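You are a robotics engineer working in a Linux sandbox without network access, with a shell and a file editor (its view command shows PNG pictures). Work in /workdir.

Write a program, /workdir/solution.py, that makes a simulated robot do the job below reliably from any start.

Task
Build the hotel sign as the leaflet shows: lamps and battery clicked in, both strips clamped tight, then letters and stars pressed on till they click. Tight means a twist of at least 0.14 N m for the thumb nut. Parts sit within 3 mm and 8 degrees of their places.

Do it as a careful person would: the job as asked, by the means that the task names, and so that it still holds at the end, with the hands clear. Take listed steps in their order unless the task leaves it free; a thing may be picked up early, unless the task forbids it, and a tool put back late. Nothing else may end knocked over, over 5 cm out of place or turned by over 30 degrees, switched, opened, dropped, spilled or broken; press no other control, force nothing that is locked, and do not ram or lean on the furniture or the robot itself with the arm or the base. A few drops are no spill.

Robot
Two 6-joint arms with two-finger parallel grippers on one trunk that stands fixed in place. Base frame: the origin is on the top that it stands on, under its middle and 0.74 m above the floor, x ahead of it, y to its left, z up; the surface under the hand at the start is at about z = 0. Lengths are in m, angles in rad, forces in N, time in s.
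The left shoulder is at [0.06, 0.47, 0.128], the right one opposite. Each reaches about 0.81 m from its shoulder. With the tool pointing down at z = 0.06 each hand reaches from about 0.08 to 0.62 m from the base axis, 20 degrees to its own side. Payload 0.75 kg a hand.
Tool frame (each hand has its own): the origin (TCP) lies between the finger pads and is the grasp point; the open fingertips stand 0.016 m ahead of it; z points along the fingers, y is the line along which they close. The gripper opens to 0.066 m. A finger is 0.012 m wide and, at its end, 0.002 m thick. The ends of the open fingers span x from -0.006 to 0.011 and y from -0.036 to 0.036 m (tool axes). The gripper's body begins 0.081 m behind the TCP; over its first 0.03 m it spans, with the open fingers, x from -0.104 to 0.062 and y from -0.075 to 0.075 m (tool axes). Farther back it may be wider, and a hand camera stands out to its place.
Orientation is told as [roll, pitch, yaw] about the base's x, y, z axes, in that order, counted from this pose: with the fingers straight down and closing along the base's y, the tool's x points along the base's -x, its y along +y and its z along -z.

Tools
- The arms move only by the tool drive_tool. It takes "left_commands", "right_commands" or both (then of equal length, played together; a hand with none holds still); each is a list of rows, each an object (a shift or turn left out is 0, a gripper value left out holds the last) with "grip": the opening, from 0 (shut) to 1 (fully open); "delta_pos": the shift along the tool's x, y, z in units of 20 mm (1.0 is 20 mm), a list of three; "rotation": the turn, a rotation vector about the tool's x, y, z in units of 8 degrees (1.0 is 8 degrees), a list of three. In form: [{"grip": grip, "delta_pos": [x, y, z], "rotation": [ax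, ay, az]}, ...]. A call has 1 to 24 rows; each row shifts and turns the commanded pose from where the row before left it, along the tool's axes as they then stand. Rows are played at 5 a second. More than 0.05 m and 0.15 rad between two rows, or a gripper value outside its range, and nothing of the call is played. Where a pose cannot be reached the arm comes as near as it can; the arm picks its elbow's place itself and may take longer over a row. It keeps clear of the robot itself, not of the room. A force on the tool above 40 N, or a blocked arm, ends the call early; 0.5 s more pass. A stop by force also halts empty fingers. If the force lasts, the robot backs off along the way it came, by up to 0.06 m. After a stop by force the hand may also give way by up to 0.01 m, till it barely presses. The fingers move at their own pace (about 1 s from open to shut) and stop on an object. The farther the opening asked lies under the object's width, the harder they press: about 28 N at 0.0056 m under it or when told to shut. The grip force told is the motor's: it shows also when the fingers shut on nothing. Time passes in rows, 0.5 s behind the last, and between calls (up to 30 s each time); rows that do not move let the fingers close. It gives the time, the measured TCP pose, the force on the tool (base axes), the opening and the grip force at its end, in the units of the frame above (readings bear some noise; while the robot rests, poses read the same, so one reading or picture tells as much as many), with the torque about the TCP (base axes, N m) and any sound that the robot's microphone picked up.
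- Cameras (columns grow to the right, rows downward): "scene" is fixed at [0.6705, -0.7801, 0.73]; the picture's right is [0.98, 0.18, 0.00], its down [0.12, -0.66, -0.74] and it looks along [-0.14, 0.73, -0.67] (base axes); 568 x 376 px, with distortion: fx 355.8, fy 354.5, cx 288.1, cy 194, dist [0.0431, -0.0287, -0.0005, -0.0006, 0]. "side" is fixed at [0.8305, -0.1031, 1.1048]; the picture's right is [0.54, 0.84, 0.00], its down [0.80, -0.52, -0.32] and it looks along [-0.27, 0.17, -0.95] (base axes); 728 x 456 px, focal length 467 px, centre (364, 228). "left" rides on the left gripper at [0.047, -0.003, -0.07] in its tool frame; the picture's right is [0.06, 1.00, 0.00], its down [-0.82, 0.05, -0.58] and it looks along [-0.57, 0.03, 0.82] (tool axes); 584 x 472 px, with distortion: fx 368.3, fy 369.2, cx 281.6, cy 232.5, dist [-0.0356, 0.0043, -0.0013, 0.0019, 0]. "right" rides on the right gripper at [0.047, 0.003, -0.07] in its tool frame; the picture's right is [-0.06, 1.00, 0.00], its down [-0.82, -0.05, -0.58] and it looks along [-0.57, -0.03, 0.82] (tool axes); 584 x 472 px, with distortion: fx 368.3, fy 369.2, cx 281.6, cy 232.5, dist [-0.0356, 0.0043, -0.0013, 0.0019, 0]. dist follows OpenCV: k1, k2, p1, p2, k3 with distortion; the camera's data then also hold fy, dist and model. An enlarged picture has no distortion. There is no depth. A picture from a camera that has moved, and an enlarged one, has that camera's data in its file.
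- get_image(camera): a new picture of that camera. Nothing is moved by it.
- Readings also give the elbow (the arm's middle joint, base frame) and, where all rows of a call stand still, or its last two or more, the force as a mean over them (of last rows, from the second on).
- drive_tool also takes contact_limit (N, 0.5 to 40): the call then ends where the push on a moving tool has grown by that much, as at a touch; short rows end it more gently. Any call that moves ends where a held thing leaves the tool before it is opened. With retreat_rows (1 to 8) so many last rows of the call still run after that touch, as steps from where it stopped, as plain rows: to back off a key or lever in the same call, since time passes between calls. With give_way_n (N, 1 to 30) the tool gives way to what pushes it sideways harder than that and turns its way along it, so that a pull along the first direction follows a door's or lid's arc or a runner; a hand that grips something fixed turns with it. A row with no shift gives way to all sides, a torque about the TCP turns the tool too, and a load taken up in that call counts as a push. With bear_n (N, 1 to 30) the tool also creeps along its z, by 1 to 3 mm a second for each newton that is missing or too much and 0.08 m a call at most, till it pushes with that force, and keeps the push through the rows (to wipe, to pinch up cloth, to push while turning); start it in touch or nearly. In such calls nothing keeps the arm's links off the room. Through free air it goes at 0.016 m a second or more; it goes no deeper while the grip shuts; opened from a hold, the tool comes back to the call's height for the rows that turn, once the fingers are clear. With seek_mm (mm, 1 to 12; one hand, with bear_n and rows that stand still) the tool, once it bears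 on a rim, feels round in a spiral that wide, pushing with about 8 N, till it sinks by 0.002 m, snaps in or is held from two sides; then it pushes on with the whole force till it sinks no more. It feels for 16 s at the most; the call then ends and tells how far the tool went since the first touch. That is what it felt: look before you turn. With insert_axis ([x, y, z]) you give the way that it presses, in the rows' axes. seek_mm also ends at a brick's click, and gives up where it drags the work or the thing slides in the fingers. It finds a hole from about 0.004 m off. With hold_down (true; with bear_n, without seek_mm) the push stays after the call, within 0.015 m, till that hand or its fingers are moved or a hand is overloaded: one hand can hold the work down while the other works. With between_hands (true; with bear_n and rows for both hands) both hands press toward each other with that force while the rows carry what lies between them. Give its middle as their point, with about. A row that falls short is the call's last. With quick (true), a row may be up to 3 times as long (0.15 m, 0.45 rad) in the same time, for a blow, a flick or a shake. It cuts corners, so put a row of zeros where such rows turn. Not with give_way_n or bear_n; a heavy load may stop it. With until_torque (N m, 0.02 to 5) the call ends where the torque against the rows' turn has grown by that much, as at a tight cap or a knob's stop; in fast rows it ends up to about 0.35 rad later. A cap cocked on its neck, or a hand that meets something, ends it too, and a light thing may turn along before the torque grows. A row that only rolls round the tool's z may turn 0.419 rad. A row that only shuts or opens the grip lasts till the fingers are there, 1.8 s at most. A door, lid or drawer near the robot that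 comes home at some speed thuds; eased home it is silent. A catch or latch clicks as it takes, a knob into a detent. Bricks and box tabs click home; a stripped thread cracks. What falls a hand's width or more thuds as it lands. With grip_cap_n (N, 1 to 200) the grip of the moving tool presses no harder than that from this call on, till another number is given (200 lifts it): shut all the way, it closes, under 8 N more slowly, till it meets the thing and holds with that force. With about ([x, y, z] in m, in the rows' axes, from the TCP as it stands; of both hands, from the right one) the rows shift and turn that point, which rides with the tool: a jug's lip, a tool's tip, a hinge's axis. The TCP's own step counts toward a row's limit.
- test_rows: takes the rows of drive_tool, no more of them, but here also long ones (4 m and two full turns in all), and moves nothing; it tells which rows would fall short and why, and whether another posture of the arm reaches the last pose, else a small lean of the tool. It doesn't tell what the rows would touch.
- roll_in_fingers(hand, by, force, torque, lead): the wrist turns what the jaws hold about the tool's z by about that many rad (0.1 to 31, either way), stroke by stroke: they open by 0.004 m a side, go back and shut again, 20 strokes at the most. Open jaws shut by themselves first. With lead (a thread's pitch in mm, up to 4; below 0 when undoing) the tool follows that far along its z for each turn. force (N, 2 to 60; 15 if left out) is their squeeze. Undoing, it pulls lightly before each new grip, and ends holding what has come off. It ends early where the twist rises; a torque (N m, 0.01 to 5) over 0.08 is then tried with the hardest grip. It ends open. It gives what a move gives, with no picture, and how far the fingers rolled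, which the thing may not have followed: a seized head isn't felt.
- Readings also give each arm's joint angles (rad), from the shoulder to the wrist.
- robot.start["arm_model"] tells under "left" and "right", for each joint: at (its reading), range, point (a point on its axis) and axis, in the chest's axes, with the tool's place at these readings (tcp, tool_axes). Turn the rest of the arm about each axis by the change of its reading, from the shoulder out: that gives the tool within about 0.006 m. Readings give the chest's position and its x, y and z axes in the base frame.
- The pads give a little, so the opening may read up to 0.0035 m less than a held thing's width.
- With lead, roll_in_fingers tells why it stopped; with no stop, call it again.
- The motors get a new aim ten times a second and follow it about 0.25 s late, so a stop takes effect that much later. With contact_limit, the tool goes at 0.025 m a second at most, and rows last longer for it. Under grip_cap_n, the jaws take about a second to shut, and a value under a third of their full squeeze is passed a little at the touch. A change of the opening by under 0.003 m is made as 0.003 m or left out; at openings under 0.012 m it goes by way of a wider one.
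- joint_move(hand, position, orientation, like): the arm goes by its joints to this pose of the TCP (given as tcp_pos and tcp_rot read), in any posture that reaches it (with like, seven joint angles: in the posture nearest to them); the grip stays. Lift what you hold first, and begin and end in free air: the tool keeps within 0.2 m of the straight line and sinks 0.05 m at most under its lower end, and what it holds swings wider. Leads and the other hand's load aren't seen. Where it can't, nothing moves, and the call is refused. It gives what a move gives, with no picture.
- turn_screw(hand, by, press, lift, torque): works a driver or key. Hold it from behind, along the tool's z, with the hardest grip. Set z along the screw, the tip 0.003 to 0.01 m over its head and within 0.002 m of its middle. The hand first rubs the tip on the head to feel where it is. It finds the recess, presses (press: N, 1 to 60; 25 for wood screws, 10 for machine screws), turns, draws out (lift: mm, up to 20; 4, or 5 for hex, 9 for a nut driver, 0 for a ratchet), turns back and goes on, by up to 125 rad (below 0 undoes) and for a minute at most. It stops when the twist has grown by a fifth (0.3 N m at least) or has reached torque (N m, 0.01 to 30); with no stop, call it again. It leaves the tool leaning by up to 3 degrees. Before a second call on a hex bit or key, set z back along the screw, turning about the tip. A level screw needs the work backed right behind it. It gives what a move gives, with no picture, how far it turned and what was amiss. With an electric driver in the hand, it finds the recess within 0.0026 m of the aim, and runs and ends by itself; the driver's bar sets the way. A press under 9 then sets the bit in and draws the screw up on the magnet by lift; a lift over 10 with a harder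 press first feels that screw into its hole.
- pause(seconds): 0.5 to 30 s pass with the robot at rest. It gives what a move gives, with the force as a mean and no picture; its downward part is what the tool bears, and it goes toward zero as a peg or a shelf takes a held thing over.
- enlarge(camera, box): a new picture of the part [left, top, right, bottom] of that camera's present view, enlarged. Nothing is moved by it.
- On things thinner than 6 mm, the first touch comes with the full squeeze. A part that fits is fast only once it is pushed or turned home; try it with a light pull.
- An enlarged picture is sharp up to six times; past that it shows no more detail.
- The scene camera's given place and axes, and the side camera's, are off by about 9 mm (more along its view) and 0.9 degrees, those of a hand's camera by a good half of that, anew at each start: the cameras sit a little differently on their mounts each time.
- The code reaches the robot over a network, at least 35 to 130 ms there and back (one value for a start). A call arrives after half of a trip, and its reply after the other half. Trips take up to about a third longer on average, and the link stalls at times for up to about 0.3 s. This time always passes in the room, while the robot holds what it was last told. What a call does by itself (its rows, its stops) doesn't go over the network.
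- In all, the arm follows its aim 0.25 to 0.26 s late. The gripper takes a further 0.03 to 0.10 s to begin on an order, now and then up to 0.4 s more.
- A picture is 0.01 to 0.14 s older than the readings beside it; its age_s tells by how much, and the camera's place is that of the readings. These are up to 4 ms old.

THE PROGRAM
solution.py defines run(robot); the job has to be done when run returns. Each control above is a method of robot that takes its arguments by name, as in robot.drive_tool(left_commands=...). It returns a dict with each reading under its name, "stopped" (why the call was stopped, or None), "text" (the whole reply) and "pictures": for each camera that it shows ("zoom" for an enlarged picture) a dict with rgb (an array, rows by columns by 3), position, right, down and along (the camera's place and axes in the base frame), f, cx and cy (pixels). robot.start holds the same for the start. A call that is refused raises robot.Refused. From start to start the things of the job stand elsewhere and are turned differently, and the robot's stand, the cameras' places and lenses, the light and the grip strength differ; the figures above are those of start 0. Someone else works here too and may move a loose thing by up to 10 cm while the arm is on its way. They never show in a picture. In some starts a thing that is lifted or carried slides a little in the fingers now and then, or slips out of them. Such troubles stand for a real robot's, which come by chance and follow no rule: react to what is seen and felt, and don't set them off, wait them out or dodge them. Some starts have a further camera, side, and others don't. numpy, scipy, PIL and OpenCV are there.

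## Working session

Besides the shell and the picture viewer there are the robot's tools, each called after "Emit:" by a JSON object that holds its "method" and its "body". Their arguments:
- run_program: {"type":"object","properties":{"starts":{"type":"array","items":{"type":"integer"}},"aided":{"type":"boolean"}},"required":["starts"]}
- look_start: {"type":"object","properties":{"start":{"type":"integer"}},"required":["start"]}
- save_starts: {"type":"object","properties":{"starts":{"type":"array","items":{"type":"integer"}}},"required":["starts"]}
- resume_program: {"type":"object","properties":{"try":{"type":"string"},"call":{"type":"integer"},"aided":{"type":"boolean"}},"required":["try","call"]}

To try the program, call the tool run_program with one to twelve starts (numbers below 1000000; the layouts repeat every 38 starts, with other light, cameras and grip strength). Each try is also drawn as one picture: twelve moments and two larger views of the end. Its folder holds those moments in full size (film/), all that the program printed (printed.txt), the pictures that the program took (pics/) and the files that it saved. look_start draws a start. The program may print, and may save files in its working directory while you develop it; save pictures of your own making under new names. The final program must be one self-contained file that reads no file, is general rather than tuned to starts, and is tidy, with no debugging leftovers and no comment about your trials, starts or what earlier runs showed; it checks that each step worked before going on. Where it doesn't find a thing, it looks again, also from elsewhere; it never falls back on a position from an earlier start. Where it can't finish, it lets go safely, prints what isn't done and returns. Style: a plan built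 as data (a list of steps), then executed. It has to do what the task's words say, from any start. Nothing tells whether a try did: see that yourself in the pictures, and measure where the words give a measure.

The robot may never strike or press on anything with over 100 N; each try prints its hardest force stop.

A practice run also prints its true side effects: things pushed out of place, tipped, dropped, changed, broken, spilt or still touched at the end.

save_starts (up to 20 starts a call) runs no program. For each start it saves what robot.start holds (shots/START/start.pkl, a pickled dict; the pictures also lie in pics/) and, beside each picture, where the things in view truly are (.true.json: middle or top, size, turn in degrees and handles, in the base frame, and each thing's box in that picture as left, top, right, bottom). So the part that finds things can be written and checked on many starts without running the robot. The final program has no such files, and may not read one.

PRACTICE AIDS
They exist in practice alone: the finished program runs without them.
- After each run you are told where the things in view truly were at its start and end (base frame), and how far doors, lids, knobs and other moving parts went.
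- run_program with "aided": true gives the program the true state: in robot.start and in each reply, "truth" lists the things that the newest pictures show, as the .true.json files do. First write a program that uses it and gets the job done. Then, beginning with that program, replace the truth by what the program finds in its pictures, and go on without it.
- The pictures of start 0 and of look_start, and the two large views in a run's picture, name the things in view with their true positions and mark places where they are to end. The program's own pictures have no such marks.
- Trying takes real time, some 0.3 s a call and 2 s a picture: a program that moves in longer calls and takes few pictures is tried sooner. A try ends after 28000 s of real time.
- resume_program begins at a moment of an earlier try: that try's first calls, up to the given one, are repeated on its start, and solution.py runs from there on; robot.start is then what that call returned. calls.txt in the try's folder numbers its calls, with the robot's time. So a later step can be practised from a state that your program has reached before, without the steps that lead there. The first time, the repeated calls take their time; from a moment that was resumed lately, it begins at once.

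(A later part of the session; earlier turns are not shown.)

```bash
cd /workdir; cat src/i_build.py
```

```text
# ---------------------------------------------------------------- handling the parts

# How far above its seat a part first meets its pegs, how far it is lowered from there, and below
# which height it is surely on them (mm).
ENTRY = {"lamp": (6.4, 4, 3.7), "battery": (6.4, 4, 3.7), "letter strip": (13, 7, 8), "star strip": (13, 7, 8),
         "bar": (20, 7, 6), "nut": (10.3, 8, 7.2), "star": (6.7, 4, 4.3), **dict.fromkeys(OUTLINES, (7, 4, 4.3))}
THUMB = {"O": [(-12, 0), (12, 0)], "E": [(-12, 0), (-12, 0)], "L": [(-12, 5), (3, -15)]}
FEELING = np.vstack([np.zeros((3, 2)), ring(0, 0, 1.2, 6)[[0, 3, 1, 4, 2, 5]], np.zeros(2)]) * MM
PAD = frame(p=UP * 3.5 * MM - TIP)
STILL = spread((0.5, 0.3, 0.5), (0.5, 1, 0.5))
SLID = spread((3, 1.2, 3), (2, 7, 2.5))
NEAR = spread((1.5, 1.5, 1.5), (0.5, 0.5, 0.6))
SPINDLE = TIP - (0.5 * MM, 0, 0)
SNUG, TIGHT = 0.17, 0.27


class Builder(Planner):
    """The skills. Each checks its result and raises Trouble if that isn't as it should be."""

    def __init__(self, robot):
        super().__init__(robot)
        self.scene, self.trying = np.zeros(3), []

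    # seeing from near by

    def see_thing(self, hand, thing):
        before = thing.pose
        if not self.world.verify([hand.look()], thing):
            raise Trouble(f"the {thing.kind} isn't where it was")
        return offset(before, thing.pose)

    def see_stance(self, thing):
        """From above, a thing on its side looks alike either way round; so look at its top or its underside."""
        hand, face = self.nearer(thing.middle), thing.pose[:3, 2]
        x, y, _ = face * np.sign(face @ (thing.middle - hand.shoulder))
        for view in self.peek(hand, thing.middle, 0.17, 45 * DEG, math.atan2(y, x)):
            poses = thing.pose, thing.pose @ frame(ry(math.pi), UP * thing.shape.top)
            fit = max((view.track(SHAPES[thing.kind], T, spread(3, 2)) for T in poses), key=lambda f: f.support)
            thing.pose = fit.pose

    def check_load(self, hand):
        if hand.width < hand.held - 3 * MM:
            raise Trouble(f"the {hand.load.kind} has slipped out of the fingers")

    def see_load(self, hand, doubt=STILL):
        """Find how the part lies in the fingers; gives the picture with that part blanked out."""
        self.check_load(hand)
        view, load = hand.look(), hand.load
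        fit = view.track(load.shape, hand.pose @ hand.hold, carry(doubt, PAD @ hand.hold))
        if fit.support < max(0.55, hand.support - 0.1):
            slid = view.track(load.shape, hand.pose @ hand.hold, carry(doubt + 2 * SLID, PAD @ hand.hold), 5)
            fit = slid if slid.support > fit.support + 0.08 else fit
        if fit.support < 0.4:
            raise Trouble(f"the {load.kind} can't be made out in the fingers")
        hand.hold, hand.support, load.pose = inv(hand.pose) @ fit.pose, fit.support, fit.pose
        view.hide(load.hull(view))
        return view

    def see_seat(self, hand, view, kind, seat, anew=False):
        """The frame of a seat, from the case and, for what goes on a strip, from that strip."""
        case = self.see_case(hand, view, NEAR * (4 if anew else 1), anew=anew)
        if case is None:
            raise Trouble("the case can't be made out")
        base = "star strip" if kind == "star" else "letter strip" if kind in OUTLINES else None
        if base:
            for other, place in self.world.built:
                if place[2, 3] > (RIM + 2) * MM:
                    view.hide(Thing(other, case @ place).hull(view))
            place = dict(self.world.built)[base]
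            fit = view.fit(SHAPES[base], case @ place, spread((0.7, 0.7, 0.3), (0.1, 0.1, 0.2)), (4, 3, 2))
            case = fit.pose @ flat(0, -np.sign(place[1, 3]) * ROW * MM, -RIM * MM)
        return case @ seat

    def sight(self, hand, seat, anew=False):
        target = self.see_seat(hand, self.see_load(hand), hand.load.kind, seat, anew)
        hand.load.pose = hand.pose @ hand.hold
        return target

    # taking and putting down

    def come_down(self, hand, T, opening):
        hand.glide(T, grip=opening, step=0.015)
        for _ in range(3):
            miss = apply(T, TIP) - hand.tip
            if hand.reply["stopped"] or norm(miss[:2]) < 1.3 * MM and abs(miss[2]) < 2 * MM:
                break
            hand.inch(hand.tip, miss)
        if hand.reply["stopped"] or hand.tip[2] > apply(T, TIP)[2] + 5 * MM:
            raise Trouble("the fingers met something on their way down")

    def pick(self, thing, seat):
        """Take a thing in the way that suits its seat best, and give the hand that has it."""
        self.scene, sure = thing.middle, False
        for k in range(6):
            if tilt_of(thing.pose) > TOPPLED and not sure:
                sure = True
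                self.see_stance(thing)
            hand, T, opening = self.route(thing, seat)
            if not hand:
                if k:
                    raise OutOfReach(f"no way is seen to bring the {thing.kind} to its place")
                if not self.confirm(thing):
                    raise Trouble(f"the {thing.kind} isn't where it seemed to be")
                continue
            grip, self.trying = inv(thing.pose) @ T, [T]
            self.travel(hand, hovering(T, thing.middle))
            hand.spread()
            change = self.see_thing(hand, thing)
            if norm(change[:3]) < 8 * MM and norm(change[3:]) < 6 * DEG:
                hand.glide(above(thing.pose @ grip, 0.028))
                T, before = thing.pose @ grip, thing.middle
                change = self.see_thing(hand, thing)
                if norm(change[:2]) < 3.5 * MM and norm(change[3:]) < 30 * DEG:
                    break
        else:
            raise Trouble(f"the {thing.kind} doesn't lie as it seemed to")
        T = thing.pose @ grip if norm(change[3:]) < 5 * DEG else shifted(T, thing.middle - before)
        if opening < hand.width - 0.01:
            hand.grip(opening)
        self.come_down(hand, T, opening)
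        hand.load, hand.hold, hand.support, thing.origin = thing, inv(hand.pose) @ thing.pose, 0.0, thing.pose
        hand.grip(0)
        hand.held = max(hand.width, 8 * MM, min(g[4] for g in GRIPS[thing.kind]) * MM / 2)
        self.check_load(hand)
        self.rise(hand, 0.11 if thing.kind in RAILED[:2] else CLEAR)
        askew = not np.isfinite(firmness(thing.kind, grip[None])[0])
        self.see_load(hand, SLID + askew * spread(1, (8, 4, 15)))
        self.trying = []
        return hand

    def let_go(self, hand):
        """Open the fingers as far as there is room for, and draw the hand back."""
        thing, hand.load = hand.load, None
        openings = np.minimum(hand.width + np.array([16, 12, 8, 5]) * MM, OPEN)
        over, _ = self.world.relief(thing).gaps(hand, np.tile(above(hand.pose, 2 * MM), (4, 1, 1)), openings)
        hand.grip(openings[np.argmax(np.r_[over[1][:3] >= 0, True])])
        if thing:
            thing.pose = hand.pose @ hand.hold
        self.rise(hand)

    def put(self, hand, pose):
        thing, T = hand.load, pose @ inv(hand.hold)
        self.travel(hand, above(T, CLEAR))
        self.check_load(hand)
        self.scene = pose[:3, 3]
        if self.on_case(pose[:3, 3]):
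            view, place = hand.look(), inv(self.case.pose) @ T
            view.hide(Thing(thing.kind, hand.pose @ hand.hold).hull(view))
            case = self.see_case(hand, view, NEAR * 4)
            T = T if case is None else case @ place
        hand.glide(above(T, 0.03), above(T, 0.012))
        miss = apply(above(T, 0.012), TIP) - hand.tip
        if norm(miss[:2]) > 1.5 * MM:
            hand.inch(hand.tip, miss)
        hand.glide(above(T, -MM), step=0.004)
        self.let_go(hand)
        thing.pose = level(thing.pose, self.world.floor(thing.kind, level(thing.pose)))

    def on_case(self, point):
        return self.case.shape.height_at(apply(inv(self.case.pose), point)) > 0

    def fetch(self, kind, seat):
        """Get a part of this kind into a hand that can set it in; gives that hand and the seat as
        turned to suit it. On the way the part may be put down and taken anew."""
        if not self.world.of(kind):
            self.hunt(kind, self.home(kind), 41, True)
        if not self.world.of(kind):
            raise Trouble(f"no {kind} is to be found")
        thing = min(self.world.of(kind), key=lambda t: (
            not self.on_case(t.middle), t.misses, min(ease.grip(t.middle) for ease in self.ease.values())))
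        thing.misses += 1
        for _ in range(4):
            hand = self.pick(thing, self.case.pose @ seat)
            _, _, pose, turn = self.onward(hand, thing, inv(hand.hold)[None], np.array([hand.width]), np.zeros(1),
                                           self.case.pose @ seat, 1.0)
            if turn is not None:
                return hand, seat @ turn
            if pose is None:
                raise Trouble(f"the {kind} lies badly in the fingers")
            self.put(hand, pose)
        raise OutOfReach(f"the {kind} doesn't get into a hand that reaches its place")

    # setting in

    def heights(self, thing, target):
        """How far the lowest and the highest corner of a part's underside are over its seat."""
        x, y = every(*np.array([thing.shape.low, thing.shape.high]).T * 0.7)
        z = apply(inv(target) @ thing.pose, stack(x, y, 0.0))[:, 2]
        return z.min(), z.max()

    def clearance(self, thing, target):
        return self.heights(thing, target)[0] - ENTRY[thing.kind][0] * MM

    def aim(self, hand, seat, target, aside):
        """Bring the part to where it comes down square on its pegs as the shoulder sinks; gives the
        seat's frame as seen then."""
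        thing = hand.load
        for _ in range(6):
            middle, free = thing.pose[:3, 3], self.clearance(thing, target)
            arc, wanted = hand.levers(middle)[:3, 1], free if 1.5 * MM < free < 9 * MM else 5 * MM
            miss = np.r_[(apply(target, np.r_[aside, 0]) - middle + wanted * arc / arc[2])[:2], wanted - free]
            turn = -yaw_of(inv(target) @ thing.pose) * (thing.kind != "nut")
            if norm(miss) + abs(turn) * norm(thing.shape.high) * 0.7 < 0.65 * MM:
                break
            hand.inch(middle, miss, turn)
            target = self.sight(hand, seat)
        return target

    def enter(self, hand, seat):
        """Thread the held part onto its pegs, pressing if it is one that clicks; gives the seat's frame."""
        thing, bias = hand.load, np.zeros(2)
        top, depth, down = np.array(ENTRY[thing.kind]) * MM
        self.travel(hand, above(self.case.pose @ seat @ inv(hand.hold), CLEAR))
        self.scene = apply(self.case.pose, seat[:3, 3])
        target = self.sight(hand, seat, anew=True)
        for attempt, feeling in enumerate(FEELING):
            askew = tilt_of(inv(target) @ thing.pose) > 3 * DEG or np.ptp(self.heights(thing, target)) > 4 * MM
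            for height in (top + 0.02, top + 0.007) if askew or not attempt else ():
                T = above(target @ inv(hand.hold), height)
                if not np.isfinite(hand.strain(T)):
                    raise Trouble(f"the place of the {thing.kind} is no longer within reach")
                hand.glide(T, step=0.015)
                target = self.sight(hand, seat)
            if not np.isfinite(firmness(thing.kind, inv(hand.hold)[None], 3)[0]):
                raise Trouble(f"the {thing.kind} has slid in the fingers")
            aside = bias + feeling
            target = self.aim(hand, seat, target, aside)
            hand.sink(thing.pose[:3, 3], self.heights(thing, target)[1] - top + depth)
            target = self.sight(hand, seat)
            if thing.kind not in LAID:
                square = norm((inv(target) @ thing.pose)[:2, 3] - aside) < 1.6 * MM
                most = min(26 + 3 * attempt, 37) if thing.kind in ("lamp", "battery") else 26
                self.press_held(hand, target, most if square else 13)
                if "snap" in hand.heard:
                    return target
            elif self.heights(thing, target)[1] < top - 2 * MM:
                height = max(down - 6 * MM, sticking_out(inv(hand.hold)[None])[0] - MM)
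                hand.glide(above(target @ inv(hand.hold), height), step=0.005)
            target = self.sight(hand, seat)
            if self.heights(thing, target)[1] < down:
                return target
            bias = self.misjudged(hand, target)
            hand.sink(thing.pose[:3, 3], self.clearance(thing, target) - 5 * MM)
            target = self.sight(hand, seat)
        raise Trouble(f"the {thing.kind} doesn't go on")

    def misjudged(self, hand, target):
        """A part that stands level on top of its pegs is at a known height. If it is seen at another, its
        distance from the camera is misjudged, and so it is seen this far beside its true place."""
        seen = inv(target) @ hand.load.pose
        ray = seen[:3, 3] - (inv(target) @ hand.pose @ hand.mount)[:3, 3]
        error = np.clip(seen[2, 3] - ENTRY[hand.load.kind][0] * MM, -1.5 * MM, 2 * MM)
        return error * ray[:2] / ray[2] * (tilt_of(seen) < 4 * DEG)

    def press(self, hand, point, stuck=lambda force: False):
        """Push a point of the tool down, harder and harder till the click, and keep the tool from tipping."""
        upright, extra, firmer = hand.pose[:3, :3], np.zeros(3), np.zeros(3)
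        for force in (13, 20, 26, 32, 37, 44):
            if "snap" in hand.heard or hand.reply["stopped"] or stuck(force):
                break
            tipped = rlog(upright @ hand.pose[:3, :3].T)
            firmer += 0.5 * tipped
            hand.bear(apply(hand.pose, point), UP * force + extra, tipped + firmer)
            extra += 0.6 * (UP * force - hand.force)
        hand.bear(apply(hand.pose, point), UP * 4, rlog(upright @ hand.pose[:3, :3].T) * ("snap" not in hand.heard))

    def press_held(self, hand, target, most):
        """Press the held part down, with more than this force only if it has begun to go onto its pegs."""
        def stuck(force):
            hand.load.pose = hand.pose @ hand.hold
            return force > (37 if self.heights(hand.load, target)[1] < ENTRY[hand.load.kind][2] * MM else most)

        self.press(hand, TIP, stuck)

    def thumb(self, hand, thing, seat, spot):
        """Press on the top of a part that is on its pegs, with the lower edge of the shut fingertips."""
        target = self.see_laid(hand, thing, seat, 5.5 * MM)
        R, spot = (target @ inv(hand.hold))[:3, :3], np.r_[np.array(spot) * MM, thing.shape.top]
        edge = TIP + (np.clip(-R[2, 0] / (6 * DEG), -1, 1) * 5 * MM, 0, 0)
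        hand.glide(frame(R, apply(thing.pose, spot) + UP * 0.02 - R @ edge), grip=32 * MM)
        self.see_laid(hand, thing, seat, 5.5 * MM)
        hand.grip(0)
        hand.glide(frame(R, apply(thing.pose, spot) + UP * 5 * MM - R @ edge), step=0.008)
        for _ in range(4):
            point = apply(hand.pose, edge)
            miss = apply(thing.pose, spot) + UP * 2 * MM - point
            if norm(miss * (1, 1, 0.5)) < 1.2 * MM:
                break
            hand.inch(point, miss)
        self.press(hand, edge)
        self.rise(hand)

    def keep(self, thing, seat):
        self.world.things.remove(thing)
        self.expected[thing.kind] -= 1
        self.world.build(self.world.built + [(thing.kind, seat)])

    # the steps

    def see_laid(self, hand, thing, seat, most):
        """Check that a part that was let go lies at most this high over its seat; gives the seat's frame."""
        if hand.width < 30 * MM or thing.kind in LAID:
            hand.spread()
        view, loose = hand.look(), spread((1, 1, 3), (1, 1, 0.5))
        fit = view.track(thing.shape, self.case.pose @ above(seat, max(most - 4 * MM, 0)), NEAR + loose)
        thing.pose = fit.pose
        view.hide(thing.hull(view))
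        camera, target = view.camera, self.see_seat(hand, view, thing.kind, seat)
        thing.pose = view.camera @ inv(camera) @ fit.pose
        if fit.support < 0.5 or norm((inv(target) @ thing.pose)[:2, 3]) > 2.5 * MM or self.heights(thing, target)[1] > most:
            raise Trouble(f"the {thing.kind} hasn't come down on its seat")
        return target

    def click(self, kind, seat):
        hand, seat = self.fetch(kind, seat)
        thing, hand.heard = hand.load, ""
        self.enter(hand, seat)
        self.let_go(hand)
        for spot in THUMB.get(kind, [(0, 0)] * 2) * 2:
            if "snap" not in hand.heard:
                self.thumb(hand, thing, seat, spot)
        if "snap" not in hand.heard:
            self.see_laid(hand, thing, seat, 1.3 * MM)
        self.keep(thing, seat)

    def lay(self, kind, seat):
        hand, seat = self.fetch(kind, seat)
        thing = hand.load
        self.enter(hand, seat)
        self.let_go(hand)
        off = inv(self.see_laid(hand, thing, seat, (8 if kind == "nut" else 4.5) * MM)) @ thing.pose
        self.keep(thing, seat @ (flat(0, 0, off[2, 3]) if kind == "nut" else level(off, 0)))

    def see_nut(self, hand, seat):
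        """Where the fingertips should be to turn the nut, and how high the nut stands over its seat."""
        view, (_, last) = hand.look(), self.world.built[-1]
        nut = Thing("nut", self.case.pose @ last)
        nut.pose = view.track(nut.shape, nut.pose, NEAR + spread((0.5, 0.5, 1.5), 0)).pose
        view.hide(nut.hull(view))
        camera, target = view.camera, self.see_seat(hand, view, "nut", seat)
        height = (inv(target) @ view.camera @ inv(camera) @ nut.pose)[2, 3]
        self.world.build(self.world.built[:-1] + [("nut", above(seat, max(height, 0)))])
        return target[:3, 3] + UP * NUT_GRIP, height

    def tighten(self, kind, seat):
        relief = self.world.relief()
        hand = min(self.hands, key=lambda h: self.spindle(h, self.case.pose @ seat, relief)[1])
        q, cost = self.spindle(hand, self.case.pose @ seat, relief)
        if not np.isfinite(cost):
            raise OutOfReach("no hand can turn the nut where it is")
        self.scene = apply(self.case.pose, seat[:3, 3])
        (first, last), upright = q[[0, -1], 5] - hand.error[5], hand.fk(q[0])
        self.travel(hand, above(upright, 0.06))
        hand.spread()
        self.see_seat(hand, hand.look(), "case", np.eye(4), anew=True)
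        for height in (0.025, 0.002):
            goal, R = self.see_nut(hand, seat)[0], upright[:3, :3]
            hand.glide(frame(R, goal + UP * height - R @ SPINDLE), grip=32 * MM, step=0.015)
        for _ in range(math.ceil(70 / (last - first))):
            for _ in range(3):
                goal, height = self.see_nut(hand, seat)
                point = apply(hand.pose, SPINDLE)
                if norm((goal - point) * (1, 1, 0.55)) < 1.4 * MM:
                    break
                hand.inch(point, goal - point)
            hand.grip(0)
            tight = self.twist(hand, last)
            hand.grip(32 * MM)
            if tight:
                self.rise(hand)
                if height > 2.5 * MM:
                    raise Trouble("the nut is stiff but not down")
                return self.world.build(self.world.built[:-1] + [("nut", seat)])
            for _ in range(3):
                if hand.tip[2] < goal[2] - 3.5 * MM:
                    hand.inch(hand.tip, UP * (goal[2] - hand.tip[2]))
            hand.roll(first, SPINDLE)
        raise Trouble("the nut doesn't come tight")

    def check_nut(self, hand):
        if abs(hand.width - 21 * MM) > 3 * MM:
            raise Trouble("the fingers have no hold of the nut")

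    def twist(self, hand, last):
        """Turn the nut till the wrist is at its end or it is tight, which is then told."""
        self.check_nut(hand)
        hand.roll(last, SPINDLE, until_torque=SNUG)
        for _ in range(20):
            self.check_nut(hand)
            if hand.torque > TIGHT or hand.q[5] > last - 0.1:
                break
            hand.roll(hand.q[5] + 0.2, SPINDLE)
        tight = hand.torque > TIGHT
        if hand.torque > 0.1:
            hand.roll(hand.q[5], SPINDLE)
        return tight

    def bring(self, jobs, *later, shunned=()):
        """Drag the case to where the hands reach the places of these parts with ease."""
        for k in range(8):
            drag = self.case_drag(jobs, list(later), shunned, 0.5 + 0.5 * k)
            if not drag:
                return
            self.drag(*drag)

    def drag(self, hand, hold, width, path):
        start, opening = self.case.pose, min(width + 12 * MM, OPEN)
        self.scene = start[:3, 3]
        self.travel(hand, above(start @ hold, CLEAR))
        hand.spread()
        case = self.see_seat(hand, hand.look(), "case", np.eye(4), anew=True)
        if apart(start, case) > 0.015:
            return
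        hand.glide(above(case @ hold, 0.028), grip=opening)
        self.come_down(hand, self.see_seat(hand, hand.look(), "case", np.eye(4)) @ hold, opening)
        hold = inv(self.case.pose) @ hand.pose
        hand.grip(0)
        behind = np.zeros(3)
        for part in np.array_split(path, math.ceil(len(path) / 5)) + [path[-1:]]:
            if abs(hand.width - width) > 5 * MM or hand.reply["stopped"] or apart(self.case.pose, path[-1]) < 4 * MM:
                break
            hand.glide(*shifted(part @ hold, behind + UP * 1.5 * MM), step=0.016)
            behind += (apply(part[-1] @ hold, TIP) - hand.tip) * (1, 1, 0)
            self.case.pose = level(hand.pose @ inv(hold), 0)
            self.see_case(hand, hand.look(), spread((2, 2, 1), (0.3, 0.3, 4)), 100, anew=False)
            if apart(self.case.pose, part[-1]) > 0.025:
                break
        hand.grip(min(hand.width + 12 * MM, OPEN))
        self.rise(hand)
        self.look_at_case(hand)

    def look_at_case(self, hand):
        for slant in (25, 40, 10):
            for view in self.peek(hand, self.case.pose[:3, 3], 0.25, slant * DEG):
                if self.see_case(hand, view, spread((5, 5, 1), (0.3, 0.3, 5)), 20) is not None:
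                    return
        raise Trouble("the case can't be made out")

    def clear(self):
        for hand in self.hands:
            self.park(hand)

    # after trouble

    def set_aside(self, hand):
        """Put down what a hand holds: on a free spot, where it came from, or else right below the hand."""
        thing = hand.load
        if hand.width > hand.held - 3 * MM:
            self.rise(hand)
            relief = self.world.relief(thing)
            _, _, pose, _ = self.onward(hand, thing, inv(hand.hold)[None], np.array([hand.width]), np.zeros(1), None)
            for pose in [pose] * (pose is not None) + [thing.origin]:
                free = (relief.height(apply(pose, thing.shape.point), 1) < pose[2, 3] + 5 * MM).all()
                if free and np.isfinite(relief.cost(hand, above(pose, 3 * MM) @ inv(hand.hold), hand.width)):
                    return self.put(hand, pose)
            P = np.vstack([apply(hand.pose @ hand.hold, thing.shape.point), hand.tip])
            hand.glide(shifted(hand.pose, -UP * (P[:, 2] - relief.height(P, 1)).min()), step=0.008)
        self.scene = hand.tip
        self.let_go(hand)
        self.world.things.remove(thing)

    def recover(self):
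        """Empty the hands and look again at the case and at the place where things went wrong."""
        self.failed, self.trying = self.failed + self.trying, []
        for hand in self.hands:
            if hand.load:
                self.set_aside(hand)
            elif hand.tip[2] < CLEAR - 0.01:
                self.let_go(hand)
        if not self.world.of("case"):
            return
        self.look_at_case(self.nearer(self.case.middle))
        for distance, slant in ((0.27, 27), (0.22, 5), (0.22, 40)):
            self.seek(self.scene * (1, 1, 0), distance, slant * DEG, True)
            if not any(n > 0 for kind, n in self.missing().items() if kind not in FURNITURE):
                return
        for kind in self.expected:
            if kind not in FURNITURE:
                self.hunt(kind, self.scene, 6, True)
```

```bash
cd /workdir; cat src/e_hand.py; cat src/j_run.py
```

```text
# ---------------------------------------------------------------- arms

OPEN, CLEAR = 66 * MM, 0.075
JOINTS = [0, 1, 3, 4, 5, 6]
LOW = np.array([-3.0, -1.0, 0.16, -3.0, 0.25, -3.0])
HIGH = np.array([3.0, 1.39, 2.5, 3.0, 2.17, 3.0])
STIFFNESS, FRICTION = np.array([80.0, 230, 400, 25, 100, 8]), 8.0
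CREEP = np.array([[0, 0, -4.7, 0, 0.5, 0], [0, 0, 6.1, 2.2, 3.5, 2.8], [0, 0, -1.3, -1.0, -0.9, -1.2]]) * 0.001
SLACK = np.array([[-2, -45, -10, -2, -4, -3], [2, -6, 2, 2, 4, 3]]) * 0.001


def tool_at(tip, yaw, lean=0.0):
    """The tool's frame with the fingertips at tip; a lean above 0 swings the camera overhead."""
    R = rz(yaw) @ DOWN @ ry(lean)
    return frame(R, np.asarray(tip, float) - R @ TIP)


def above(T, height):
    """The tool drawn back from T: straight up at first, then along its fingers."""
    return shifted(T, UP * height - max(height - 0.03, 0) * T[..., :3, 2] * (1, 1, 0))


def hovering(T, point):
    """The tool drawn back from T to the height for travelling, with this point still in its camera's view."""
    T = above(T, CLEAR)
    ahead, way = max(apply(inv(T), point)[0] - 0.01, 0), T[:3, 0] * (1, 1, 0)
    return shifted(T, ahead * way / (way @ way))


def gripper_points():
    """Points on the shut gripper, the finger that each rides on, and the margin that it stands for."""
    rows = []
    for z in (15.5, 11, 6, 0, -7, -15, -25, -38, -52, -66):
        back = 15.5 - z
        for x in np.linspace(-1.1 - 0.34 * back, 9.2 + 0.2 * back, 3):
            rows += [(x, k * (2.2 + 0.39 * back), z, k, (back > 12) + 2 * (back > 35)) for k in (-1, 1)]
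    rows += [(x, 0, 15.5, k, 0) for x in (-1.1, 9.2) for k in (-1, 1)]
    rows += [(x, y, -81, 0, 4) for x in np.linspace(-104, 62, 8) for y in np.linspace(-75, 75, 7)]
    rows += [(x, y, -58, 0, 3) for x in (40, 52, 64) for y in (-22, -8, 8, 22)]
    rows = np.array(rows)
    return rows[:, :3] * MM, rows[:, 3:4], rows[:, 4].astype(int)


GRIPPER = gripper_points()


class Hand:
    """An arm. q is what its joints read, aim what they were told, and error what has to be
    added to q to give the tool's true pose; lag is how far they stay behind going down and up."""

    def __init__(self, robot, name):
        self.robot, self.name = robot, name
        model, picture = robot.start["arm_model"][name], robot.start["pictures"][name]
        point, chest = np.array(model["point"]), UP * robot.start["chest position"][2]
        self.shoulder = point[1] + chest
        self.links = norm(point[3] - point[1]), norm(point[5] - point[3]), norm(model["tcp"] - point[5])
        q = self.ik(frame(np.array(model["tool_axes"]).T, model["tcp"] + chest))
        self.zero = q - np.array(model["at"])[JOINTS] * self.signs(q, model)
        self.sign = self.signs(q, model)
        self.heard = ""
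        self.read(robot.start)
        self.aim, self.way, self.synced = self.q.copy(), np.zeros(6), False
        self.lag = SLACK.copy()
        self.error, self.side = np.zeros(6), np.sign(self.shoulder[1])
        self.load, self.hold, self.held, self.support, self.parked = None, None, 0.0, 0.0, False
        self.mount = self.find_mount(picture)

    def signs(self, q, model):
        axes = self.jacobian(q)[3:].T @ self.fk(q)[:3, :3].T
        return np.sign((axes * np.array(model["axis"])[JOINTS]).sum(1))

    def find_mount(self, picture):
        """The camera's true place on the gripper, from where the fingers show in its picture."""
        told = inv(self.tcp) @ View.told(picture)
        view = View(picture, told)
        view.rgb = 16 * np.sqrt(np.maximum(view.rgb, 0))
        fit = view.track(finger_shape(self.width / MM), np.eye(4), carry(spread(6, 0.35), inv(told)))
        return inv(fit.pose) @ told

    def read(self, reply):
        name = self.name
        self.reply = reply
        turn = Rotation.from_euler("xyz", reply[name + "_tcp_rot"]).as_matrix()
        self.tcp = frame(turn @ DOWN, reply[name + "_tcp_pos"])
        self.q = self.zero + self.sign * np.array(reply[name + "_joint angles"])[JOINTS]
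        self.width = reply[name + "_width"]
        self.force = np.array(reply.get(name + "_mean force", reply[name + "_force"]))
        self.torque = reply[name + "_moment"][2]
        self.heard += reply.get("heard", "")

    # kinematics

    def ik(self, T):
        a, b, c = self.links
        x, y, z = np.moveaxis(T[..., :3, 3] - c * T[..., :3, 2] - self.shoulder, -1, 0)
        waist, out = np.arctan2(y, x), np.hypot(x, y)
        elbow = np.arccos(np.clip((out ** 2 + z ** 2 - a * a - b * b) / (2 * a * b), -1, 1))
        shoulder = np.arctan2(out, z) - np.arctan2(b * np.sin(elbow), a + b * np.cos(elbow))
        M = ry(-shoulder - elbow) @ rz(-waist) @ T[..., :3, :3]
        return stack(waist, shoulder, elbow, np.arctan2(M[..., 1, 2], M[..., 0, 2]),
                     np.arccos(np.clip(M[..., 2, 2], -1, 1)), np.arctan2(M[..., 2, 1], -M[..., 2, 0]))

    def fk(self, q):
        a, b, c = self.links
        q = np.moveaxis(q, -1, 0)
        upper = rz(q[0]) @ ry(q[1])
        fore = upper @ ry(q[2])
        R = fore @ rz(q[3]) @ ry(q[4]) @ rz(q[5])
        return frame(R, self.shoulder + a * upper[..., 2] + b * fore[..., 2] + c * R[..., 2])

    def spheres(self, q):
        """Middles and radii of spheres that enclose the arm's links."""
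        upper = rz(q[..., 0]) @ ry(q[..., 1])
        elbow = self.shoulder + self.links[0] * upper[..., 2]
        knee = self.shoulder + 0.3 * (upper @ ry(-math.atan2(0.06, 0.3)))[..., 2]
        wrist = elbow + self.links[1] * (upper @ ry(q[..., 2]))[..., 2]
        tool = self.fk(q)
        chain = ((self.shoulder, knee, np.linspace(0.4, 1, 11), 0.034), (knee, elbow, (0.5, 1), 0.05),
                 (elbow, wrist, (0.08, 0.16), 0.045), (elbow, wrist, np.linspace(0.25, 1, 10), 0.036),
                 (wrist, tool[..., :3, 3], (0.15, 0.3, 0.45), 0.04))
        middles = [a + t * (b - a) for a, b, steps, _ in chain for t in steps]
        return np.stack(middles, -2), np.array([r for _, _, steps, r in chain for _ in steps])

    def jacobian(self, q):
        T = self.fk(q)
        return np.array([offset(T, moved) / 1e-5 for moved in self.fk(q + 1e-5 * np.eye(6))]).T

    def joints_for(self, T):
        return np.clip(self.ik(T) - self.error, LOW, HIGH)

    def strain(self, T):
        """How badly a pose suits the arm: 0 at ease, about 1 nearly stretched, infinite out of reach."""
        exact = self.ik(T)
        q = exact - self.error
        room = np.minimum(np.minimum(q - LOW, HIGH - q).min(-1), exact[..., 2] - 0.15)
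        cost = np.maximum(0.9 - exact[..., 2], 0) ** 2 * 3 + np.maximum(0.12 - room, 0) * 8
        return np.where(room > 0, cost, np.inf)

    @property
    def pose(self):
        return self.fk(self.q + self.error)

    @property
    def tip(self):
        return apply(self.pose, TIP)

    # moving

    def jump(self, q):
        """Go by the joints; this also sets anew what they were told. Left to itself, the arm may take
        a roundabout way when the wrist has far to roll, so then it is led."""
        if abs(q[5] - self.aim[5]) > 2.8 and self.play([q])["stopped"]:
            return self.reply
        T, way = self.fk(q), np.where(q == self.aim, self.way, np.sign(q - self.aim))
        reading = np.zeros(7)
        reading[JOINTS] = (q - self.zero) * self.sign
        turn = Rotation.from_matrix(T[:3, :3] @ DOWN).as_euler("xyz")
        try:
            self.read(self.robot.joint_move(hand=self.name, position=T[:3, 3].tolist(),
                                            orientation=turn.tolist(), like=reading.tolist()))
        except self.robot.Refused:
            return self.play([q])
        self.aim, self.way, self.synced = q.copy(), way, not self.reply["stopped"]
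        return self.reply

    def play(self, aims, grip=None, **options):
        """Send the joints through these aims, in as many rows as that takes."""
        rows, last = [], self.aim
        for aim in aims:
            most = 0.4 if np.array_equal(aim[:5], last[:5]) else 0.13
            for count in range(1, 200):
                poses = self.fk(np.linspace(last, aim, count + 1))
                steps = np.array(list(map(offset, poses, poses[1:])))
                if (np.linalg.norm(steps.reshape(-1, 2, 3), axis=2) < (0.04, most)).all() \
                        and np.abs(aim - last).max() < 0.4 * count:
                    break
            for step in steps:
                step = (step / np.repeat([0.02, 8 * DEG], 3)).round(6).tolist()
                rows.append({"delta_pos": step[:3], "rotation": step[3:]})
                if grip is not None:
                    rows[-1]["grip"] = float(np.clip(grip / OPEN, 0, 1))
            self.way = np.where(np.abs(aim - last) > 0.0005, np.sign(aim - last), self.way)
            last = aim
        self.aim = np.array(last)
        for i in range(0, len(rows), 24):
            self.read(self.robot.drive_tool(**{self.name + "_commands": rows[i:i + 24]}, **options))
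            if self.reply["stopped"]:
                self.aim, self.synced = self.q + self.lag.mean(0), False
                break
        return self.reply

    def glide(self, *poses, step=0.03, grip=None, **options):
        """Move the tool along straight lines through these poses, making up for the joints' friction."""
        before, path = self.q, [self.q]
        for start, end in zip((self.pose,) + poses, poses):
            d = offset(start, end)
            count = math.ceil(max(norm(d[:3]) / step, norm(d[3:]) / 0.1) - 1e-6)
            path += [self.joints_for(start @ nudge(d * (i + 1) / count)) for i in range(count)]
        aims, lag = [], self.aim - self.q
        for a, b in zip(path, path[1:]):
            lag = np.where(np.abs(b - a) * len(path) < 0.001, lag, np.where(b > a, self.lag[1], self.lag[0]))
            aims.append(b + lag)
        reply = self.play(aims, grip, **options)
        moved = self.q[1] - before[1]
        if self.synced and not options and abs(moved) > 0.003 and moved * (path[-1] - path[-2])[1] > 0:
            way = int(moved > 0)
            self.lag[way, 1] += 0.5 * np.clip(self.aim[1] - self.q[1] - self.lag[way, 1], -0.008, 0.008)
        return reply

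    def levers(self, point):
        """How each joint shifts a point that rides with the tool, and turns the tool (base axes)."""
        J, T = self.jacobian(self.q + self.error), self.pose
        turn = T[:3, :3] @ J[3:]
        return np.vstack([T[:3, :3] @ J[:3] - skew(point - T[:3, 3]) @ turn, turn])

    def inch(self, point, shift, turn=0.0):
        """Shift a point that rides with the tool and turn the tool about the upright, by the wrist and,
        for height, the elbow: waist and shoulder stick too much for small steps, so they are left at rest."""
        ways = [0, 1, 2, 5] if abs(shift[2]) > 2 * MM else [0, 1, 5]
        step, lag = np.zeros(6), self.aim - self.q
        step[-len(ways):] = np.linalg.solve(self.levers(point)[ways, -len(ways):], np.r_[shift, 0, 0, turn][ways])
        lag = np.where(np.abs(step) > 0.001, CREEP[0] + CREEP[1] * np.sign(step) + CREEP[2] * self.way + 0.37 * lag, lag)
        aim = self.q + step + np.r_[self.lag.mean(0)[:2], lag[2:]]
        return self.play([aim, aim])

    def sink(self, point, depth):
        """Lower a point that rides with the tool by the shoulder alone; so it keeps to one arc, whatever it meets."""
        step, aims = -depth / self.levers(point)[2, 1], np.tile(self.aim, (3, 1))
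        aims[:, 1] = self.q[1] + self.lag[int(step > 0), 1] + (0, step, step)
        return self.play(aims)

    def bear(self, point, force, turn):
        """Tell the joints what it takes to meet this force at a point that rides with the tool, and to turn
        the tool about that point. A part of the force goes into the big joints' friction and spares the wrist."""
        J, share = self.levers(point), np.repeat([1, max(1 - FRICTION / norm(force), 0)], 3)
        aim = self.q + self.lag.mean(0) + np.linalg.solve(J, np.r_[0, 0, 0, turn]) - J[:3].T @ force * share / STIFFNESS
        count = math.ceil(norm(offset(self.fk(self.aim), self.fk(aim))[:3]) / 0.01)
        return self.play(list(np.linspace(self.aim, aim, count + 1)[1:]) + [aim] * 3)

    def roll(self, angle, point, **options):
        """Turn the last joint to this angle; the wrist keeps this point of the tool in its place."""
        aims = np.tile(self.aim, (2 + int(abs(angle - self.aim[5]) / 0.125), 1))
        aims[:, 5] = np.linspace(self.aim[5], angle, len(aims))
        swing = apply(self.fk(aims), [point])[:, 0] - apply(self.fk(self.aim), point)
        aims[:, 3:5] -= np.linalg.solve(self.levers(apply(self.pose, point))[:2, 3:5], swing.T[:2]).T
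        return self.play(list(aims[1:]) + [aims[-1]] * 2, **options)

    def grip(self, opening, **options):
        return self.play([self.aim], opening, **options)

    def spread(self):
        if self.width < OPEN - 4 * MM:
            self.grip(OPEN)

    def look(self):
        reply = self.robot.get_image(camera=self.name)
        self.heard += reply.get("heard", "")
        view = View(reply["pictures"][self.name], self.pose @ self.mount)
        front, back, heel, ridge = np.array(FINGER) + (0, self.width / MM / 2, 0)
        outline = np.array([ridge + (ridge - front) * 0.6, front, back, heel + (heel - back) * 0.5])
        for k in (-1, 1):
            uv, side = view.pixels(outline * (MM, k * MM, MM), self.pose), view.c[0] + k * 2000
            cv2.fillPoly(view.free, [np.round(np.vstack([uv, (side, 2000), (side, uv[0, 1])])).astype(np.int32)], 0)
        view.free = cv2.erode(view.free, np.ones((5, 5)))
        return view


class Calibration:
    """Learns the errors of both arms' joints from their views of the case, which lies level."""

    def __init__(self, hands):
        self.state, self.doubt, self.known = np.zeros(15), np.zeros((15, 15)), False
        self.part = {hand: slice(6 * i, 6 * i + 6) for i, hand in enumerate(hands)}
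        self.last = {hand: hand.q for hand in hands}
        for hand, own in self.part.items():
            hand.error = self.state[own]
            J = hand.jacobian(hand.ik(tool_at((0.42, 0.55 * hand.shoulder[1], 0.05), 0)))[:3]
            self.doubt[own, own] = np.linalg.inv(np.eye(6) / (3 * DEG) ** 2 + J.T @ J / (6 * MM) ** 2)

    def learn(self, hand, view, fit, moved):
        """Take in one fit of the case, set the view's camera right and return the case's pose."""
        seen, own = inv(view.camera) @ fit.pose, self.part[hand]
        self.doubt[own, own] += np.eye(6) * (0.0008 + 0.004 * norm(hand.q - self.last[hand])) ** 2
        self.doubt[12:, 12:] += np.diag(moved * np.array([MM, MM, DEG / 3])) ** 2
        self.last[hand], noise = hand.q, 6 * fit.cov + spread(0.3, 0.15)

        def miss(x):
            return offset(hand.fk(hand.q + x[own]) @ hand.mount @ seen, flat(x[12], x[13], 0, x[14]))

        for fresh in (not self.known, True):
            start, doubt = self.state.copy(), self.doubt.copy()
            if fresh:
                start[12:], doubt[12:], doubt[:, 12:] = np.r_[fit.pose[:2, 3], yaw_of(fit.pose)], 0, 0
                doubt[12:, 12:] = np.diag([0.1, 0.1, 1.0]) ** 2
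            x = start
            for _ in range(3):
                r = miss(x)
                H = np.array([(miss(x + 1e-5 * e) - r) / 1e-5 for e in np.eye(15)]).T
                r = r + H @ (start - x)
                S = np.linalg.inv(H @ doubt @ H.T + noise)
                x = start - doubt @ H.T @ S @ r
            if r @ S @ r < 25:
                self.state[:], self.doubt, self.known = x, doubt - doubt @ H.T @ S @ H @ doubt, True
                break
        view.camera = hand.pose @ hand.mount
        return view.camera @ seen

    def unsure(self, hand, T):
        """Covariance of the pose T of a thing at rest as this hand's camera will find it."""
        J, own = hand.jacobian(hand.q + hand.error), self.part[hand]
        return carry(J @ self.doubt[own, own] @ J.T, inv(hand.pose) @ T)


# ---------------------------------------------------------------- the plan

Step = namedtuple("Step", "title skill arguments")


def make_plan():
    def places(kind, z, *xys):
        return [(kind, flat(x * MM, y * MM, z * MM)) for x, y in xys]

    lamps, battery = places("lamp", FLOOR, *LAMP_PLACES), places("battery", FLOOR, BATTERY_PLACE)
    strips = places("letter strip", RIM, (0, -ROW)) + places("star strip", RIM, (0, ROW))
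    bars = places("bar", RIM + STRIP, (-END, 0), (END, 0))
    nuts = places("nut", RIM + STRIP + BAR, (-END, 0), (END, 0))
    letters = [job for letter, x in LETTER_X.items() for job in places(letter, RIM + STRIP, (x, -ROW))]
    stars = places("star", RIM + STRIP, *((x, ROW) for x in STAR_X))
    return [
        Step("look round", Builder.look_round, ()),
        Step("set the case within reach", Builder.bring, (lamps, battery + strips + bars + nuts, letters + stars)),
        *(Step("click in a lamp", Builder.click, job) for job in lamps),
        Step("set the case within reach", Builder.bring, (battery + strips + bars + nuts, letters + stars)),
        *(Step("click in the battery", Builder.click, job) for job in battery),
        *(Step(f"lay on the {job[0]}", Builder.lay, job) for job in strips),
        *(Step("lay on a clamp bar", Builder.lay, job) for job in bars),
        *(step for job in nuts for step in (Step("put on a thumb nut", Builder.lay, job),
                                            Step("tighten that nut", Builder.tighten, job))),
        Step("set the case within reach", Builder.bring, (letters + stars,)),
        *(Step(f"press on the {job[0]}", Builder.click, job) for job in letters + stars),
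        Step("take the hands away", Builder.clear, ()),
    ]


def perform(builder, step, tries=10):
    """Do a step, with a fresh look and a new try after each trouble; tells whether it got done."""
    trouble, shunned = None, []
    for _ in range(tries):
        try:
            if trouble:
                builder.recover()
            if isinstance(trouble, OutOfReach):
                shunned.append(builder.case.pose)
                builder.bring([step.arguments] * 3, shunned=shunned)
            step.skill(builder, *step.arguments)
            return True
        except (Trouble, builder.robot.Refused) as error:
            trouble = error
            print(f"{step.title}: {error}")
    return False


def run(robot):
    builder, plan = Builder(robot), make_plan()
    for k, step in enumerate(plan):
        if not perform(builder, step):
            print("Not done:", "; ".join(s.title for s in plan[k:-1]))
            perform(builder, Step("let go", Builder.recover, ()), 2)
            perform(builder, plan[-1], 2)
            return
    print("The sign is built.")
```

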